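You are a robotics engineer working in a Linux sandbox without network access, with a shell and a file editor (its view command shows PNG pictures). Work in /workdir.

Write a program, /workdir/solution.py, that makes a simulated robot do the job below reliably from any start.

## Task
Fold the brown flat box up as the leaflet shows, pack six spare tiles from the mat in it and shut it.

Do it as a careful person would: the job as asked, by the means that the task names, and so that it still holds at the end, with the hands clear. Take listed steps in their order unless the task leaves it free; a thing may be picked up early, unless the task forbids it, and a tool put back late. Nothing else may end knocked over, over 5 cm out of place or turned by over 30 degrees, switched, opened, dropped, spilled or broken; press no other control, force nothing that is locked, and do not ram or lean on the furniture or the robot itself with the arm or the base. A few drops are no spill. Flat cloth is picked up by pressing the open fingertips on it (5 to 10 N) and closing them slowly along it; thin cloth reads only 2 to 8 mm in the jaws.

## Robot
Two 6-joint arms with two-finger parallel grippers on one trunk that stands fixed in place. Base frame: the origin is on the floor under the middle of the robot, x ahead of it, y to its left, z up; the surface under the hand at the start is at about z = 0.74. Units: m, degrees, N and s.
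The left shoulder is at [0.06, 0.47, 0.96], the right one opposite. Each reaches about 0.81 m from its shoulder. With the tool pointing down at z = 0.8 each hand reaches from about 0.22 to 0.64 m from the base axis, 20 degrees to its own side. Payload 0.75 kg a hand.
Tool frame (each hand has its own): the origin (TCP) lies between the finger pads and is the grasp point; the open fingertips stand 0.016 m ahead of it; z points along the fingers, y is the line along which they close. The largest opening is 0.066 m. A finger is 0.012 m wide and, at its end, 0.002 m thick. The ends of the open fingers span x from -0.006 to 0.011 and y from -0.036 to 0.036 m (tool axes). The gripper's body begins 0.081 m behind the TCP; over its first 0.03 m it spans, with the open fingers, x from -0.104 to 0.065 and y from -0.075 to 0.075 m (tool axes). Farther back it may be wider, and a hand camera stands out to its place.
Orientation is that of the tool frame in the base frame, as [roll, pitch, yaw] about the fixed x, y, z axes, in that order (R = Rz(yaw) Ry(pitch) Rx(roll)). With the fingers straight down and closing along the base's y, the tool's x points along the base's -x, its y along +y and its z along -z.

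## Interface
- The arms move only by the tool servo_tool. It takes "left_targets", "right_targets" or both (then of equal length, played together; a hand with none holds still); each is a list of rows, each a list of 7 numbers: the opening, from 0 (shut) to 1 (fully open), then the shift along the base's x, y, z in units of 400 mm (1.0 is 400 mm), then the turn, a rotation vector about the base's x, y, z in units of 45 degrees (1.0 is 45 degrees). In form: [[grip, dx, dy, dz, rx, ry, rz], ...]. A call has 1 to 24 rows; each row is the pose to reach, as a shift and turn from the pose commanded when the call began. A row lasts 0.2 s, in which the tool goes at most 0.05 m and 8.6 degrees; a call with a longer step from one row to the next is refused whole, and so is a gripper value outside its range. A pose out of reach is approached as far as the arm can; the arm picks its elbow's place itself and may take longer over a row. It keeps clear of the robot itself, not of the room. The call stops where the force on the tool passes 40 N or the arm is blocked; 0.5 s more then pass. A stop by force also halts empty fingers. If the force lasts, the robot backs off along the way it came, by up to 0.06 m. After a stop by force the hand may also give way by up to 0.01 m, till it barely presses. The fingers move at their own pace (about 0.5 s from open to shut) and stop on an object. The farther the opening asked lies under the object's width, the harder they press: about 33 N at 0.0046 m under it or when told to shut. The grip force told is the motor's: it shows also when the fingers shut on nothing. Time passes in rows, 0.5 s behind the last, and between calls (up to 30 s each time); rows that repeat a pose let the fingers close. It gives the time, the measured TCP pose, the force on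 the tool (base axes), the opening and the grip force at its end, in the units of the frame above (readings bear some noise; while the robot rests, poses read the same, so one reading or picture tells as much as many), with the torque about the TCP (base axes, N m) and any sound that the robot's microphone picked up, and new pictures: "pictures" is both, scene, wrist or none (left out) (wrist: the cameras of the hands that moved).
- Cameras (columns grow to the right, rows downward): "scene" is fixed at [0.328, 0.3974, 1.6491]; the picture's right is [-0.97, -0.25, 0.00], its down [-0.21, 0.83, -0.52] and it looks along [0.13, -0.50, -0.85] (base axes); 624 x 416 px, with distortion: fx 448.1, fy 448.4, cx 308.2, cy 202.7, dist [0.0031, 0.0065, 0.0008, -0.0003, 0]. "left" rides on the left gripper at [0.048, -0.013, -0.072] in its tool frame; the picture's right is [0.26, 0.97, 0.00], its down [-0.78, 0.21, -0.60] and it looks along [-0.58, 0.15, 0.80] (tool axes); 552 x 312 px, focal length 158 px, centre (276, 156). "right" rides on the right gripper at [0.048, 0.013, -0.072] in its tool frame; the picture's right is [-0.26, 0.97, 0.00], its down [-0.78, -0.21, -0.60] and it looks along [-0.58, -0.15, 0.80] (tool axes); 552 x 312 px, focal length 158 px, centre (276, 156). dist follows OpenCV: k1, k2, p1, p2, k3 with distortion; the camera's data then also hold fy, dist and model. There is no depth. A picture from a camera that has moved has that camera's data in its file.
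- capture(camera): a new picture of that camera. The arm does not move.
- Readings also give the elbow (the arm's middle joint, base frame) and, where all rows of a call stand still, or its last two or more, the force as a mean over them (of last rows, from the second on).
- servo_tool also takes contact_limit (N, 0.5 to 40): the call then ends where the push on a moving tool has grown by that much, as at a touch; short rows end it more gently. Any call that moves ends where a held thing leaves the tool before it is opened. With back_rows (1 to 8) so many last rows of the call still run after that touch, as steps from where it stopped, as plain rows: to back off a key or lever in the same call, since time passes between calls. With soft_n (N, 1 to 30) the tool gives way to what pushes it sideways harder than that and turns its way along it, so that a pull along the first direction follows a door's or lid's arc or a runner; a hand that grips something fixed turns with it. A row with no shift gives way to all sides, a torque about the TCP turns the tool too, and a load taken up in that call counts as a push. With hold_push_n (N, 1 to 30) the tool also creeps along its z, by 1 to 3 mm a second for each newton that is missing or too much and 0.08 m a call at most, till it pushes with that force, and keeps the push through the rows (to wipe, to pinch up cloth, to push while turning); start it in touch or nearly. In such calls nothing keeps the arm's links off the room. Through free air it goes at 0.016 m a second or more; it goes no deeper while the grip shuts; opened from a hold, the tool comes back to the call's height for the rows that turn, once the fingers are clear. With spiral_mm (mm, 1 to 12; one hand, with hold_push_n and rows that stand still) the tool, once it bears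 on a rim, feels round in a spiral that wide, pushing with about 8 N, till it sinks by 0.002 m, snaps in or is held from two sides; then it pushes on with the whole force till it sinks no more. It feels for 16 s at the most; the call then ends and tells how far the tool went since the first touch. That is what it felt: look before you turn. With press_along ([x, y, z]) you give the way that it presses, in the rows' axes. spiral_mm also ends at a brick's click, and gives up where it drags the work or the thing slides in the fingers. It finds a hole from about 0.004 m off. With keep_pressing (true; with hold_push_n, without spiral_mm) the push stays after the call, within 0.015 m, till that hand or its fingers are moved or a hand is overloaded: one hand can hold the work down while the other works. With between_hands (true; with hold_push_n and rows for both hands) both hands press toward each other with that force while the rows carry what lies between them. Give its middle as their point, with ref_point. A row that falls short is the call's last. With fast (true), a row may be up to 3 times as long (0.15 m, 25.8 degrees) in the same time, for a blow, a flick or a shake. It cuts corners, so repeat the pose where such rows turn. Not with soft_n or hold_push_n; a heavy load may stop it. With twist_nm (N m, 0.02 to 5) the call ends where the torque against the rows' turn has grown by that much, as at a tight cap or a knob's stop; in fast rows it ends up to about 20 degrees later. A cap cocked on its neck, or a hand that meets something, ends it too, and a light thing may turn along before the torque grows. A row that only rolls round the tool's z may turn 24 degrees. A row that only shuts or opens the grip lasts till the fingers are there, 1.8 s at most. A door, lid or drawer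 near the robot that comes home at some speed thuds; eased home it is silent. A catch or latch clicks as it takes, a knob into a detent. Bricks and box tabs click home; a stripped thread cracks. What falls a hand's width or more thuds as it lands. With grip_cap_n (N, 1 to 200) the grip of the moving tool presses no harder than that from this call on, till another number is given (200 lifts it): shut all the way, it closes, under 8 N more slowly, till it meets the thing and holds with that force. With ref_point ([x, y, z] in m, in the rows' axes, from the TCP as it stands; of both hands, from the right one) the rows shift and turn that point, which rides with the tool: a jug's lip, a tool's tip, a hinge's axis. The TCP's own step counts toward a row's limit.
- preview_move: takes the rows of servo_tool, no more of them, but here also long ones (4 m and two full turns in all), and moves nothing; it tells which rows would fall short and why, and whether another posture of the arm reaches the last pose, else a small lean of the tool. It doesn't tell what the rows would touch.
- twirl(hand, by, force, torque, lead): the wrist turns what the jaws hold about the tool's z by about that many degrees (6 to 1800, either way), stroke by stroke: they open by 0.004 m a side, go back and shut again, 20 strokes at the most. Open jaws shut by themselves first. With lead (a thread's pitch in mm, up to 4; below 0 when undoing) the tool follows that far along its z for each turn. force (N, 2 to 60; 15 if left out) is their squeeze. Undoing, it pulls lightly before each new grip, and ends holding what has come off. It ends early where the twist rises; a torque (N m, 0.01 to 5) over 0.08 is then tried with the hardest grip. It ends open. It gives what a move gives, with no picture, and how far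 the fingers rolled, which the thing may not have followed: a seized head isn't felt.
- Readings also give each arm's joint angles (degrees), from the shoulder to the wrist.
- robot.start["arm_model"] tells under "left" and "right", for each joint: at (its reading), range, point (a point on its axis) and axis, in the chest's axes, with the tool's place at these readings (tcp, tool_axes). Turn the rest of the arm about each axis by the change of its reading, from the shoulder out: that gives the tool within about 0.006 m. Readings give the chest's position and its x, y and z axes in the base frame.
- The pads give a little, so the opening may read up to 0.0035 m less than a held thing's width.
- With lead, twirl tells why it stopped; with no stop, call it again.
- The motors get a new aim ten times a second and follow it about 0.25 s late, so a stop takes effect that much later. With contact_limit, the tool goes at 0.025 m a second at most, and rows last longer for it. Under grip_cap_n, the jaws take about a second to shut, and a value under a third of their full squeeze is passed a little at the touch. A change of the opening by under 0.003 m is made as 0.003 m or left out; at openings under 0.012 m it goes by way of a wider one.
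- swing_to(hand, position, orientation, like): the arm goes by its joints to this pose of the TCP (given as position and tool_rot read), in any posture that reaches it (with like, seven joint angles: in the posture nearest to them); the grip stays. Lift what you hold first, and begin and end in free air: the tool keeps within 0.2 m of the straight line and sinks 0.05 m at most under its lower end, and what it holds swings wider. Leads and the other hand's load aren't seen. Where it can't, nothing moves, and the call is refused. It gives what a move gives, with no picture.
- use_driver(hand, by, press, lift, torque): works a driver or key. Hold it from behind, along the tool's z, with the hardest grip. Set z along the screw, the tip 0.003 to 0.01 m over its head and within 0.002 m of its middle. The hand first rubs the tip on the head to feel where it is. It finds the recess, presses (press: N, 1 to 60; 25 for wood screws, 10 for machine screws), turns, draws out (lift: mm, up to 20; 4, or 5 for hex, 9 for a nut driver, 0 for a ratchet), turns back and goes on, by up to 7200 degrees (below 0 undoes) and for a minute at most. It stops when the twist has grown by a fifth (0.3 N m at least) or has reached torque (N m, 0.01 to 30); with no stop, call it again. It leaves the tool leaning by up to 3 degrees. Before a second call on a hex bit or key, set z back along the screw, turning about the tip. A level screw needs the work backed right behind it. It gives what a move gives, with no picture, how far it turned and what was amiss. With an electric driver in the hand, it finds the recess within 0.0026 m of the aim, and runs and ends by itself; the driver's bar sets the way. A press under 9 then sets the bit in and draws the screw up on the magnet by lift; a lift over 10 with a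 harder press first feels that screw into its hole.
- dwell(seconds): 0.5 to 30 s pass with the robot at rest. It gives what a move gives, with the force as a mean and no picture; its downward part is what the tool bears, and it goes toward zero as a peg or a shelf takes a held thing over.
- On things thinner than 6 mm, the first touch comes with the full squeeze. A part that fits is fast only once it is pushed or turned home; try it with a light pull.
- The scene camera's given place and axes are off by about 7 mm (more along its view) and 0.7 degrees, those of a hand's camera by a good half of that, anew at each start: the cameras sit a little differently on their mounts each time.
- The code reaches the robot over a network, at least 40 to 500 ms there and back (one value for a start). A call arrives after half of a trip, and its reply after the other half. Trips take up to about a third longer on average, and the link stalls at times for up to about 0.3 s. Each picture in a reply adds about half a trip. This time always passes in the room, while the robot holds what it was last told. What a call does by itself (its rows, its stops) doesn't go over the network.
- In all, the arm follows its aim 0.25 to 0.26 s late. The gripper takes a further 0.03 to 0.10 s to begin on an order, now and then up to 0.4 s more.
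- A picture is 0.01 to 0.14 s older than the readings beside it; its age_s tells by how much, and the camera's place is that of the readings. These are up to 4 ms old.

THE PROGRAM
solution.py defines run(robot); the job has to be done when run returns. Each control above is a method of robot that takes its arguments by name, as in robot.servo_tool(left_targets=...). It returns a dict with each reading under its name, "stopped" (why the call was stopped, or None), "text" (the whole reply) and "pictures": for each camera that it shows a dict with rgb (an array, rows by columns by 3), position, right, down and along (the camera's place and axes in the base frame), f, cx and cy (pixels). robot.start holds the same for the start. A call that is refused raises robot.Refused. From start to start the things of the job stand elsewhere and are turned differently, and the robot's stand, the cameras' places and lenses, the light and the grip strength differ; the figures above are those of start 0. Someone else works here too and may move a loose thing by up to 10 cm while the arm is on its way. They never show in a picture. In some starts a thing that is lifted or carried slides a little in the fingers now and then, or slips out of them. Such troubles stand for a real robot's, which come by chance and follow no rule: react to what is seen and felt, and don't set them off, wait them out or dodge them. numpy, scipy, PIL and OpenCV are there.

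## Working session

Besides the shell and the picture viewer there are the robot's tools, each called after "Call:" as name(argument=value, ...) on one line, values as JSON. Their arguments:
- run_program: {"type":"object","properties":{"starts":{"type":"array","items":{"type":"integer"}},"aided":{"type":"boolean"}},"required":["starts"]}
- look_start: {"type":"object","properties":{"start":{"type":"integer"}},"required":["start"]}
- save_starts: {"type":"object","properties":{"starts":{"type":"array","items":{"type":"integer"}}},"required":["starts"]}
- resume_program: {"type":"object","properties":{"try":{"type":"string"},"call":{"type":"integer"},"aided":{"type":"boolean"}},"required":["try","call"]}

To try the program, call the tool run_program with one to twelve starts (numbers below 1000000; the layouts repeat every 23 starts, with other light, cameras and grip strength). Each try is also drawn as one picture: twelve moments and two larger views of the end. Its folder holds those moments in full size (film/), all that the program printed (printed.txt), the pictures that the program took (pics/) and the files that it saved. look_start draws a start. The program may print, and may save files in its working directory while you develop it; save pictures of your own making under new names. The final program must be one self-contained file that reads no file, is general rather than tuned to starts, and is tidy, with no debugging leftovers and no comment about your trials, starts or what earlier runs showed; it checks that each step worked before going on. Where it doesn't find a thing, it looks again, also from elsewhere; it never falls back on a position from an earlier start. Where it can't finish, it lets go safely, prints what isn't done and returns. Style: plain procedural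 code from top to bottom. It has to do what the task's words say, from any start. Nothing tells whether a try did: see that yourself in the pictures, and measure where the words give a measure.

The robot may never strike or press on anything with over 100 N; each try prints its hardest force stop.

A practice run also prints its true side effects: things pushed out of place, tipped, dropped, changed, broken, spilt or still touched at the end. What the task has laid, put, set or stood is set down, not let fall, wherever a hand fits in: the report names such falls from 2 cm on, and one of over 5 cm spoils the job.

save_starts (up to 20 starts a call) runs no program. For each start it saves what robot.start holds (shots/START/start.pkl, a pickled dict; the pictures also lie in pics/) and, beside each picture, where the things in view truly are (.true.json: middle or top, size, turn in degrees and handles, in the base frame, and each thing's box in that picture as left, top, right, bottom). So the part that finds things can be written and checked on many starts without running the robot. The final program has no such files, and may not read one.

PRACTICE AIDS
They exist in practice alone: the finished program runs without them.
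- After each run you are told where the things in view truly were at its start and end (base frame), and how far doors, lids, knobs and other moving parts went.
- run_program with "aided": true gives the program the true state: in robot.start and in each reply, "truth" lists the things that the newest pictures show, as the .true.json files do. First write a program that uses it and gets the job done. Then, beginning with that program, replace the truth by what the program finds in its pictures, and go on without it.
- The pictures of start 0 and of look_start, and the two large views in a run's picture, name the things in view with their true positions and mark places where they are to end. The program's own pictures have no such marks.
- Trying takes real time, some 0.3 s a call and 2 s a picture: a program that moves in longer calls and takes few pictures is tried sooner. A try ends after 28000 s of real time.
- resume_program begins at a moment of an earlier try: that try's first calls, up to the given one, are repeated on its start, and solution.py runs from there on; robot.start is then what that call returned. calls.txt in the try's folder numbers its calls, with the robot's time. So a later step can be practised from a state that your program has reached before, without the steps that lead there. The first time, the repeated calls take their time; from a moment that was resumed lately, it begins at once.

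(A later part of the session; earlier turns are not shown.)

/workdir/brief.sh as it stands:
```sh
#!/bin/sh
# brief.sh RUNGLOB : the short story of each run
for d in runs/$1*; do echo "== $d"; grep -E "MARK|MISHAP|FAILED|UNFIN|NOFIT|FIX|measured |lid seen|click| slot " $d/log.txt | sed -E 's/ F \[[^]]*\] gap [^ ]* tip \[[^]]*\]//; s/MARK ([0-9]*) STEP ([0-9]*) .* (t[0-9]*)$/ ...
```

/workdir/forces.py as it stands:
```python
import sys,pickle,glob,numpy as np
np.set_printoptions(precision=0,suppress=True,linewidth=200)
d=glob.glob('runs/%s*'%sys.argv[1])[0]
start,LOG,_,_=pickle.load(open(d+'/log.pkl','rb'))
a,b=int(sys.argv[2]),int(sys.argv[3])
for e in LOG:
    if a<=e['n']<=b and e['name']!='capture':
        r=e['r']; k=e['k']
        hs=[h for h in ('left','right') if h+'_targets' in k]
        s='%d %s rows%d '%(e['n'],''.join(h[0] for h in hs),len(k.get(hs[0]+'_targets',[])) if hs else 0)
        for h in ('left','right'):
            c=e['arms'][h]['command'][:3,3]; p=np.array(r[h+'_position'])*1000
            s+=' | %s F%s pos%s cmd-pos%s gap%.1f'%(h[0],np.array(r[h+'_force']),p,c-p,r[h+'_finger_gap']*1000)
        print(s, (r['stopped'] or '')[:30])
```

```bash
cd /workdir; ./brief.sh 087 60
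```

```text
== runs/087_start28
|#0 @0 t0
#1 @18 t23|call 46 stopped in row 5 (right hand): the held thing left t|60 t101 measured sideR 24 (2 looks) sideR=24(24)|FIX 84 sideR 76 13|88 t153 measured sideR 77 (3 looks) sideR=76(77)|117 t200 measured sideR 82 (3 looks) sideR=81(82)
#2 @117 t200|158 t270 measured sideL 18 (1 looks) sideL=16(18)|FIX 179 sideL 44 1|181 t312 measured sideL 47 (2 looks) sideL=44(47)|206 t355 measured sideL 83 (2 looks) sideL=80(83)
#3 @206 t355|FIX 230 bearR 83 -4|FIX 234 bearR 83 27|237 t413 measured bearR 78 (3 looks) |FIX 247 bearR 89 3|253 t445 measured bearR 87 (3 looks) bearR=89(87)|265 t472 measured fearR 81 (1 looks) fearR=83(81) sideR=82(8
#4 @268 t481|304 t548 measured bearL 82 (1 looks) sideL=80(81) bearL=83(8|319 t578 measured fearL 81 (1 looks) sideL=80(83) fearL=83(8
#5 @322 t586|358 t648 measured rim 13 (1 looks) inner=-1(4) rim=17(9)|382 t693 measured rim 26 (1 looks) inner=-0(8) rim=28(19)
#6 @430 t755
#7 @445 t781|call 514 stopped in row 2 (left hand): the held thing left t
#8 @526 t882|call 532 heard: click, click
#9 @533 t892|571 t965 measured wingR 34 (2 looks) |590 t995 measured wingR 57 (1 looks) wingR=58(57)
#10 @590 t995|631 t1062 measured wingL 20 (1 looks) wingL=24(20)|659 t1110 measured wingL 51 (3 looks) wingL=51(51)
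#11 @659 t1110|FIX 688 tuck 17 7|691 t1162 measured tuck 10 (3 looks) |FIX 716 tuck 68 -12|FIX 719 tuck 68 -9|719 t1218 measured tuck 69 (3 looks) tuck=68(69)
#12 @719 t1218|767 slot (54, 40, 1) seen [54. 40.]|802 slot (-54, 40, 1) seen [-52.  38.]|839 slot (0, 42, 0) seen [ 2. 41.]|879 slot (58, -18, 0) seen [ 57. -20.]|912 slot (0, -18, 0) seen [ -1. -20.]|947 slot (-58, -18, 0) seen [-58. -19.]
#13 @951 t1609|call 1038 stopped in row 1 (left hand): the held thing left |FIX 1062 tuck 87 77|FIX 1062 lid 93 85|1062 t1776 lid seen 91 85 tuck=87(77) lid=93(85)|FIX 1068 tuck 87 76|1068 t1795 lid seen 91 86 |MARK 1068 t1795|MARK 1073 end|
== runs/087_start47
|#0 @0 t0
#1 @17 t20|44 t69 measured sideR 30 (1 looks) sideR=29(30)|66 t107 measured sideR 76 (1 looks) sideR=77(76)|93 t152 measured sideR 82 (3 looks) bearR=-2(0) sideR=81(82)
#2 @93 t152|128 t213 measured sideL 27 (1 looks) sideL=23(27)|call 143 stopped in row 3 (right hand): the held thing left |153 t259 measured sideL 82 (1 looks) sideL=80(82)
#3 @153 t259|191 t332 measured bearR 83 (2 looks) |FIX 207 fearR 84 -4|210 t370 measured fearR 84 (3 looks) fearR=84(84) sideR=81(8
#4 @214 t380|243 t432 measured bearL 83 (2 looks) sideL=80(81) bearL=83(8|256 t460 measured fearL 80 (1 looks) sideL=80(82) fearL=82(8
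#5 @260 t468|294 t524 measured rim 18 (1 looks) inner=-1(10) rim=18(8)|311 t555 measured rim 34 (1 looks) inner=1(16) rim=32(18)
#6 @361 t620
#7 @374 t645|call 442 stopped in row 2 (left hand): the held thing left t
#8 @457 t749|call 464 heard: click, click
#9 @465 t761|505 t829 measured wingR 38 (1 looks) wingR=39(38)
#10 @505 t829|532 t876 measured wingL 21 (1 looks) wingL=23(21)|550 t910 measured wingL 48 (1 looks) wingL=50(48)
#11 @550 t910|577 t959 measured tuck 36 (1 looks) tuck=34(36)|FIX 597 tuck 68 15|599 t1000 measured tuck 71 (3 looks) tuck=68(71)
#12 @599 t1000|650 slot (54, 40, 1) seen [55. 41.]|683 slot (-54, 40, 1) seen [-54.  42.]|714 slot (0, 42, 0) seen [-0. 42.]|749 slot (58, -18, 0) seen [ 58. -19.]|782 slot (0, -18, 0) seen [ -0. -20.]|814 slot (-58, -18, 0) seen [-61. -19.]
#13 @818 t1389|call 873 stopped in row 5 (right hand): the force on the too|MISHAP 873 stopped in row 5 (right hand): the force on the t|FIX 885 wingL 70 55|FIX 885 wingR 45 37|FIX 886 wingL 70 57|FIX 886 wingR 45 36|890 t1538 lid seen 49 19 bearR=86(84) wingR=45(46) back=46(4|FIX 917 wingL 70 53|FIX 917 tuck 61 73|call 933 stopped in row 4 (right hand): the force on the too|MISHAP 933 stopped in row 4 (right hand): the force on the t|FIX 947 wingL 71 57|FIX 947 back 46 54|FIX 948 wingL 71 59|FIX 948 back 46 55|951 t1670 lid seen 49 19 bearR=86(84) wingR=46(47) lid=22(19|FIX 978 wingL 71 55|call 993 stopped in row 4 (right hand): the force on the too|MISHAP 993 stopped in row 4 (right hand): the force on the t|FAILED shutting the lid stopped in row 4 (right hand): the f|MARK 993 t1758|MARK 1001 end|
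== runs/087_start53
|#0 @0 t0
#1 @17 t25|60 t112 measured sideR 30 (2 looks) sideR=31(30)|80 t152 measured sideR 79 (1 looks) sideR=76(79)
#2 @80 t152|call 112 stopped in row 5 (right hand): the held thing left |123 t234 measured sideL 23 (1 looks) sideL=22(23)|149 t285 measured sideL 80 (2 looks) sideL=77(80)
#3 @149 t285|188 t366 measured bearR 81 (2 looks) bearR=84(81) sideR=76(7|FIX 207 fearR 84 3|211 t414 measured fearR 85 (3 looks) fearR=84(85) sideR=76(7
#4 @214 t423|238 t475 measured bearL 82 (1 looks) sideL=77(78) bearL=84(8|252 t507 measured fearL 82 (1 looks) sideL=77(80) fearL=84(8
#5 @256 t516|call 282 stopped in row 4 (right hand): the held thing left |291 t587 measured rim 11 (1 looks) inner=-1(6) rim=12(6)|315 t636 measured rim 23 (1 looks) inner=-0(9) rim=24(15)
#6 @367 t713
#7 @380 t740|call 448 stopped in row 2 (left hand): the held thing left t|call 453 stopped in row 2 (right hand): the held thing left 
#8 @464 t862|call 472 heard: click, click
#9 @473 t876|512 t945 measured wingR 35 (1 looks) wingR=36(35)|530 t977 measured wingR 59 (1 looks) wingR=59(59)
#10 @530 t977|566 t1048 measured wingL 8 (1 looks) wingL=15(8)|587 t1086 measured wingL 44 (1 looks) wingL=46(44)
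#11 @587 t1086|FIX 615 tuck 35 -1|618 t1152 measured tuck 33 (3 looks) tuck=35(33)|FIX 634 tuck 71 -10|FIX 637 tuck 71 3|FIX 640 tuck 71 6|640 t1200 measured tuck 6 (3 looks) tuck=71(6)|FIX 645 tuck 71 7|FIX 667 tuck 72 11|667 t1251 measured tuck 64 (2 looks) tuck=72(64)
#12 @667 t1251|call 712 stopped in row 11 (right hand): the held thing left|MISHAP 712 stopped in row 11 (right hand): the held thing le|763 slot (54, 40, 1) seen [56. 31.]|803 slot (-54, 40, 1) seen [-52.  39.]|841 slot (0, 42, 0) seen [ 1. 41.]|876 slot (58, -18, 0) seen [ 53. -22.]|912 slot (0, -18, 0) seen [ -6. -22.]|940 slot (-58, -18, 0) seen [-64. -18.]
#13 @945 t1774|FIX 966 tuck 72 63|call 1038 stopped in row 1 (left hand): the held thing left |FIX 1056 tuck 87 77|1056 t1967 lid seen 90 86 tuck=87(77) lid=93(86)|FIX 1062 tuck 87 76|1062 t1987 lid seen 91 86 |MARK 1062 t1987|MARK 1067 end|
```

```bash
cd /workdir && sed -n '/STEP 13/,$p' runs/087_start47/log.txt | cut -c1-210; python3 forces.py 087_start47 860 873; python3 forces.py 087_start47 922 933;  python3 forces.py 087_start28 1000 1014
```

```text
MARK 818 STEP 13 shutting the lid t1389
826 t1405 moved F [ 1  0 -4] gap 61.7/0 tip [100  -2  81]  box[-2 -6]+0 t0
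836 t1426 held F [ 1 10 14] gap 1.9/33 tip [-101  -31   28]  box[-7  2]+1 t0
842 t1437 pinch F [ 6 -5  2] gap 2.3/14 tip [  0 262  19] tuck=64(70) box[-5  0]-1 t0
846 t1444 lifted F [ 3  1 -1] gap 2.3/14 tip [ -2 104 191] tuck=53(70) lid=12(0) bearL=88(82) box[-6  1]-2 t0
849 t1451 rest F [ 1  0 -3] gap 40.3/0 tip [ -7 211 167] tuck=59(62) bearL=83(82) box[-2  1]+0 t0
858 t1472 leaned F [-2  2  0] gap 65.9/0 tip [100   7 118] lid=37(38) box[-5 -1]+0 t0
   miss {'left': array([12.8, -1.2,  5. ]), 'right': array([-5. ,  1.7,  2.8])} {'left': array([0., 0., 0.]), 'right': array([0., 0., 0.])}
   miss {'left': array([ 8.4, -0.7,  3.8]), 'right': array([-0.6,  0.7,  1.5])} {'left': array([12.8, -1.2,  5. ]), 'right': array([-5. ,  1.7,  2.8])}
   miss {'left': array([-0.7,  0.3,  2.5]), 'right': array([ 0.3, -0.5,  0.2])} {'left': array([21.2, -1.9,  8.8]), 'right': array([-5.6,  2.5,  4.3])}
   miss {'left': array([-1.4,  0.3,  0.5]), 'right': array([ 0.4, -1.4, -2.1])} {'left': array([20.5, -1.7, 11.3]), 'right': array([-5.3,  1.9,  4.5])}
   miss {'left': array([-1.2,  1. , -0.2]), 'right': array([ 1.7, -0.4, -1.1])} {'left': array([19.1, -1.3, 11.8]), 'right': array([-5. ,  0.5,  2.4])}
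869 t1490 wings in F [-8 -3 -5] gap 0.0/25 tip [-95  -6 107] wingL=125(48) wingR=76(37) tuck=55(62) bearR=90(84) bearL=90(82) box[1 6]-2 t0
872 t1493 e33 F [-5  0  1] gap 0.0/26 tip [-101  -17   91] wingL=118(48) lid=44(38) tuck=60(62) box[ 3 13]-2 t0
  call 873 stopped in row 5 (right hand): the force on the tool passed its limit at 44 N (the readings are from after the stop); the commanded pose is now the measured one
MISHAP 873 a move was cut short: stopped in row 5 (right hand): the force on the tool passed its limit at 44 N (the readings are from after the stop); the commanded pose is now the measured one
   FIX 885 wingL 70 55
   FIX 885 wingR 45 37
   FIX 886 wingL 70 57
   FIX 886 wingR 45 36
[(0, 0, 0, 0.46), (21.7, 37, 3, 0.61), (40.2, 52, 13, 0.87), (40.3, 49, 19, 0.88), (39.2, 45, 25, 0.86), (19.7, 55, 54, 0.61), (14.1, 90, 64, 0.7), (22.7, 92, 86, 0.7), (22.2, 90, 86, 0.75)]
890 t1538 lid seen 49 19 F [4 2 0] gap 65.9/0 tip [101 -78 129] bearR=86(84) wingR=45(46) back=46(49) lid=22(19) box[-2 -5]+0 t0
899 t1556 moved F [ 1 -1 -3] gap 62.5/0 tip [101   1  80]  box[-3 -2]+0 t0
908 t1577 held F [-1 -6 17] gap 1.7/33 tip [-101  -23   27] bearL=86(82) box[-3 -5]+0 t0
   FIX 917 wingL 70 53
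   FIX 917 tuck 61 73
919 t1603 leaned F [-2  1  0] gap 65.9/0 tip [101   4 118] wingL=70(53) lid=40(40) tuck=61(73) box[-4 -6]+0 t0
   miss {'left': array([ 8.8, -1.7,  4.7]), 'right': array([-5.2,  1.4,  1.8])} {'left': array([0., 0., 0.]), 'right': array([0., 0., 0.])}
   miss {'left': array([ 6. , -1. ,  3.6]), 'right': array([0.4, 1.3, 1.8])} {'left': array([ 8.8, -1.7,  4.7]), 'right': array([-5.2,  1.4,  1.8])}
   miss {'left': array([-1.8,  1.1,  0.9]), 'right': array([ 1.9, -1.6, -3. ])} {'left': array([14.8, -2.7,  8.3]), 'right': array([-4.7,  2.8,  3.6])}
   miss {'left': array([-1.6,  0.8,  0.4]), 'right': array([ 1.7, -1.1, -1.9])} {'left': array([13. , -1.6,  9.2]), 'right': array([-2.9,  1.2,  0.5])}
   miss {'left': array([-1.5,  0.8, -0.3]), 'right': array([ 1. , -0.5, -0.6])} {'left': array([11.4, -0.9,  9.6]), 'right': array([-1.1,  0.1, -1.4])}
929 t1622 wings in F [-4 -5 -2] gap 0.0/26 tip [-95  -6 107] wingR=77(47) wingL=122(53) tuck=56(73) bearR=90(84) bearL=90(82) box[2 2]-3 t0
932 t1624 e33 F [-4  0  4] gap 0.0/26 tip [-101  -15   91] wingL=117(53) lid=44(40) tuck=64(73) box[4 9]-3 t0
  call 933 stopped in row 4 (right hand): the force on the tool passed its limit at 46 N (the readings are from after the stop); the commanded pose is now the measured one
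MISHAP 933 a move was cut short: stopped in row 4 (right hand): the force on the tool passed its limit at 46 N (the readings are from after the stop); the commanded pose is now the measured one
   FIX 947 wingL 71 57
   FIX 947 back 46 54
   FIX 948 wingL 71 59
   FIX 948 back 46 55
[(0, 0, 0, 0.5), (0, 20, 0, 0.53), (37.7, 51, 16, 0.85), (38.2, 49, 19, 0.86), (31.5, 42, 31, 0.76), (0, 65, 50, 0.54), (11.8, 90, 66, 0.62), (17.8, 91, 86, 0.61), (12.1, 90, 90, 0.63)]
951 t1670 lid seen 49 19 F [-4 -2  0] gap 65.9/0 tip [116 -60 129] bearR=86(84) wingR=46(47) lid=22(19) box[-1 -4]+1 t0
959 t1687 moved F [ 1 -1 -3] gap 61.9/0 tip [101   1  81]  box[-3 -2]+0 t0
970 t1710 held F [ 2  8 13] gap 1.7/33 tip [-103  -26   27] bearL=86(82) box[-3 -2]+0 t0
   FIX 978 wingL 71 55
980 t1736 leaned F [-2  2 -1] gap 65.9/0 tip [104   5 117] wingL=71(55) lid=40(40) tuck=65(69) box[-4 -7]-1 t0
   miss {'left': array([ 8.8, -2.2,  5.1]), 'right': array([-4.1,  2.5,  2.5])} {'left': array([0., 0., 0.]), 'right': array([0., 0., 0.])}
   miss {'left': array([ 3. , -0.6,  3.4]), 'right': array([-0.9,  0.2,  0.4])} {'left': array([ 8.8, -2.2,  5.1]), 'right': array([-4.1,  2.5,  2.5])}
   miss {'left': array([-0.2,  0.6,  2.3]), 'right': array([-0.6, -0.3, -0.2])} {'left': array([11.8, -2.8,  8.5]), 'right': array([-5. ,  2.7,  2.9])}
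989 t1753 wings in F [-4  4 -4] gap 0.0/26 tip [-96  -5 105] wingL=118(55) wingR=79(47) bearR=90(84) bearL=90(82) box[0 0]-2 t0
992 t1756 e33 F [-3  0  3] gap 0.0/26 tip [-100  -17   88] wingL=112(55) lid=44(40) tuck=69(69) box[ 4 10]-3 t0
  call 993 stopped in row 4 (right hand): the force on the tool passed its limit at 45 N (the readings are from after the stop); the commanded pose is now the measured one
MISHAP 993 a move was cut short: stopped in row 4 (right hand): the force on the tool passed its limit at 45 N (the readings are from after the stop); the commanded pose is now the measured one
FAILED shutting the lid a move was cut short: stopped in row 4 (right hand): the force on the tool passed its limit at 45 N (the readings are from after the stop); the commanded pose is now the measured one
MARK 993 t1758
MARK 1001 end
860 l rows15  | l F[0. 0. 1.] pos[440. -84. 862.] cmd-pos[ -1.   5. -13.] gap0.0 | r F[2. 0. 0.] pos[ 272. -254.  869.] cmd-pos[-1. -1. -1.] gap65.9 
861 l rows1  | l F[-4.  4.  1.] pos[441. -85. 864.] cmd-pos[ 0.  3. -7.] gap0.0 | r F[ 2. -1. -0.] pos[ 272. -254.  869.] cmd-pos[-1. -1. -1.] gap65.9 
862 lr rows10  | l F[ 7. -1. -0.] pos[424. -81. 848.] cmd-pos[-11.  -6.  16.] gap0.0 | r F[-8. -7.  1.] pos[ 292. -230.  864.] cmd-pos[ 5.  2. -2.] gap65.9 
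863 lr rows1  | l F[ 8. -2.  0.] pos[424. -81. 848.] cmd-pos[-11.  -7.  16.] gap0.0 | r F[-7. -6.  1.] pos[ 292. -230.  864.] cmd-pos[ 5.  2. -2.] gap65.9 
864 lr rows3  | l F[ 8.  2. -0.] pos[421. -84. 850.] cmd-pos[-18. -11.  20.] gap0.0 | r F[-9. -7.  1.] pos[ 296. -227.  865.] cmd-pos[ 6.  1. -0.] gap65.9 
865 lr rows2  | l F[ 9.  1. -5.] pos[413. -89. 851.] cmd-pos[-17. -11.  22.] gap0.0 | r F[-6. -5. -0.] pos[ 298. -228.  867.] cmd-pos[8. 2. 8.] gap65.9 
866 lr rows1  | l F[ 6.  4. -5.] pos[413. -89. 853.] cmd-pos[-14. -12.  27.] gap0.0 | r F[-3. -6. -0.] pos[ 298. -228.  869.] cmd-pos[5. 3. 7.] gap65.9 
867 lr rows1  | l F[ 4.  8. -5.] pos[412. -89. 854.] cmd-pos[-11. -12.  29.] gap0.0 | r F[-3. -8.  9.] pos[ 298. -227.  868.] cmd-pos[-0. -0. -6.] gap65.9 
870 lr rows9  | l F[4. 3. 1.] pos[410. -76. 837.] cmd-pos[-15.  -3. -16.] gap0.0 | r F[ -4. -16.  27.] pos[ 296. -214.  858.] cmd-pos[ -8.  -0. -19.] gap66.1 
873 lr rows8  | l F[ 2.  2. -0.] pos[413. -68. 834.] cmd-pos[18. 18. 16.] gap0.0 | r F[-2. -4.  6.] pos[ 296. -212.  857.] cmd-pos[-22.  -7. -30.] gap66.1 stopped in row 5 (right hand):
922 lr rows9  | l F[ 6. -2. -1.] pos[418. -77. 848.] cmd-pos[-4. -3. 16.] gap0.0 | r F[-8. -6.  2.] pos[ 297. -229.  865.] cmd-pos[4. 4. 0.] gap65.9 
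923 lr rows1  | l F[ 6. -2.  0.] pos[418. -77. 849.] cmd-pos[-4. -3. 16.] gap0.0 | r F[-7. -5.  1.] pos[ 297. -229.  865.] cmd-pos[ 4.  4. -0.] gap65.9 
924 lr rows3  | l F[ 8. -2.  0.] pos[416. -78. 850.] cmd-pos[-9. -6. 20.] gap0.0 | r F[-9. -6.  2.] pos[ 301. -225.  865.] cmd-pos[5. 2. 2.] gap65.9 
925 lr rows2  | l F[ 6. -1. -4.] pos[409. -82. 852.] cmd-pos[-7. -5. 21.] gap0.0 | r F[-3. -4. -1.] pos[ 304. -226.  870.] cmd-pos[6. 2. 9.] gap65.9 
926 lr rows1  | l F[-1.  5. -4.] pos[409. -83. 853.] cmd-pos[-2. -6. 20.] gap0.0 | r F[-1. -4.  4.] pos[ 304. -226.  868.] cmd-pos[-1.  0. -3.] gap65.9 
927 lr rows1  | l F[-0.  6. -2.] pos[409. -82. 854.] cmd-pos[-1. -4. 12.] gap0.0 | r F[ 1. -2.  6.] pos[ 302. -226.  867.] cmd-pos[-2.  0. -3.] gap65.9 
930 lr rows9  | l F[2. 3. 4.] pos[406. -71. 837.] cmd-pos[ -7.   2. -15.] gap0.0 | r F[ -3. -18.  31.] pos[ 299. -216.  858.] cmd-pos[-12.   0. -20.] gap66.1 
933 lr rows8  | l F[-1.  4.  1.] pos[411. -63. 833.] cmd-pos[20. 22. 17.] gap0.0 | r F[-3. -4.  6.] pos[ 300. -214.  858.] cmd-pos[-22.  -4. -28.] gap66.1 stopped in row 4 (right hand):
1000 l rows1  | l F[-0.  1. -2.] pos[440. -87. 866.] cmd-pos[ 3. -0. 16.] gap0.0 | r F[ 2. -0. -1.] pos[ 284. -242.  871.] cmd-pos[-2. -2. -1.] gap66.0 
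1001 lr rows9  | l F[ 7. -2. -2.] pos[423. -84. 849.] cmd-pos[-11.  -6.  15.] gap0.0 | r F[-7. -6.  1.] pos[ 304. -220.  866.] cmd-pos[ 3.  1. -1.] gap66.0 
1002 lr rows1  | l F[ 7. -2. -3.] pos[423. -84. 849.] cmd-pos[-10.  -5.  15.] gap0.0 | r F[-6. -4.  2.] pos[ 304. -220.  866.] cmd-pos[ 2.  1. -1.] gap66.0 
1003 lr rows3  | l F[10. -0. -1.] pos[419. -86. 851.] cmd-pos[-17.  -9.  19.] gap0.0 | r F[-6. -5. -0.] pos[ 306. -219.  868.] cmd-pos[5. 1. 4.] gap66.0 
1004 lr rows2  | l F[11.  0. -4.] pos[414. -88. 852.] cmd-pos[-19. -11.  21.] gap0.0 | r F[-8. -6.  1.] pos[ 306. -219.  870.] cmd-pos[ 4.  1. -1.] gap66.0 
1005 lr rows1  | l F[ 7.  6. -4.] pos[412. -89. 852.] cmd-pos[-17. -15.  28.] gap0.0 | r F[-8. -6.  4.] pos[ 307. -218.  870.] cmd-pos[ 5.  1. -2.] gap66.0 
1008 lr rows9  | l F[ 3.  5. -1.] pos[401. -78. 830.] cmd-pos[-8. -2. -7.] gap0.0 | r F[-3. -4.  9.] pos[ 299. -206.  850.] cmd-pos[-3. -3. -9.] gap66.0 
1011 lr rows8  | l F[-2. -0. -2.] pos[429. -56. 836.] cmd-pos[ 6.  1. 18.] gap0.0 | r F[ 4. -0.  3.] pos[ 290. -208.  838.] cmd-pos[ -7.  -5. -10.] gap66.0 
1012 r rows4  | l F[-0.  0. -2.] pos[429. -56. 837.] cmd-pos[ 5.  1. 17.] gap0.0 | r F[ 3. -0.  3.] pos[ 285. -207.  824.] cmd-pos[-7. -4. -9.] gap66.0 
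```

```bash
cd /workdir && wc -l src/*.py && cat exp.py && cat mk.sh
```

```text
  257 src/a_vis.py
  567 src/b_rig.py
  568 src/c_job.py
  164 src/d_tiles.py
  104 src/dev.py
  180 src/e_lid.py
   85 src/f_run.py
 1925 total
def experiment(rig):
    steps(rig)
cd /workdir; cat src/[a-z]_*.py src/dev.py ${1:-exp.py} > solution.py; python3 -c "import solution"
```

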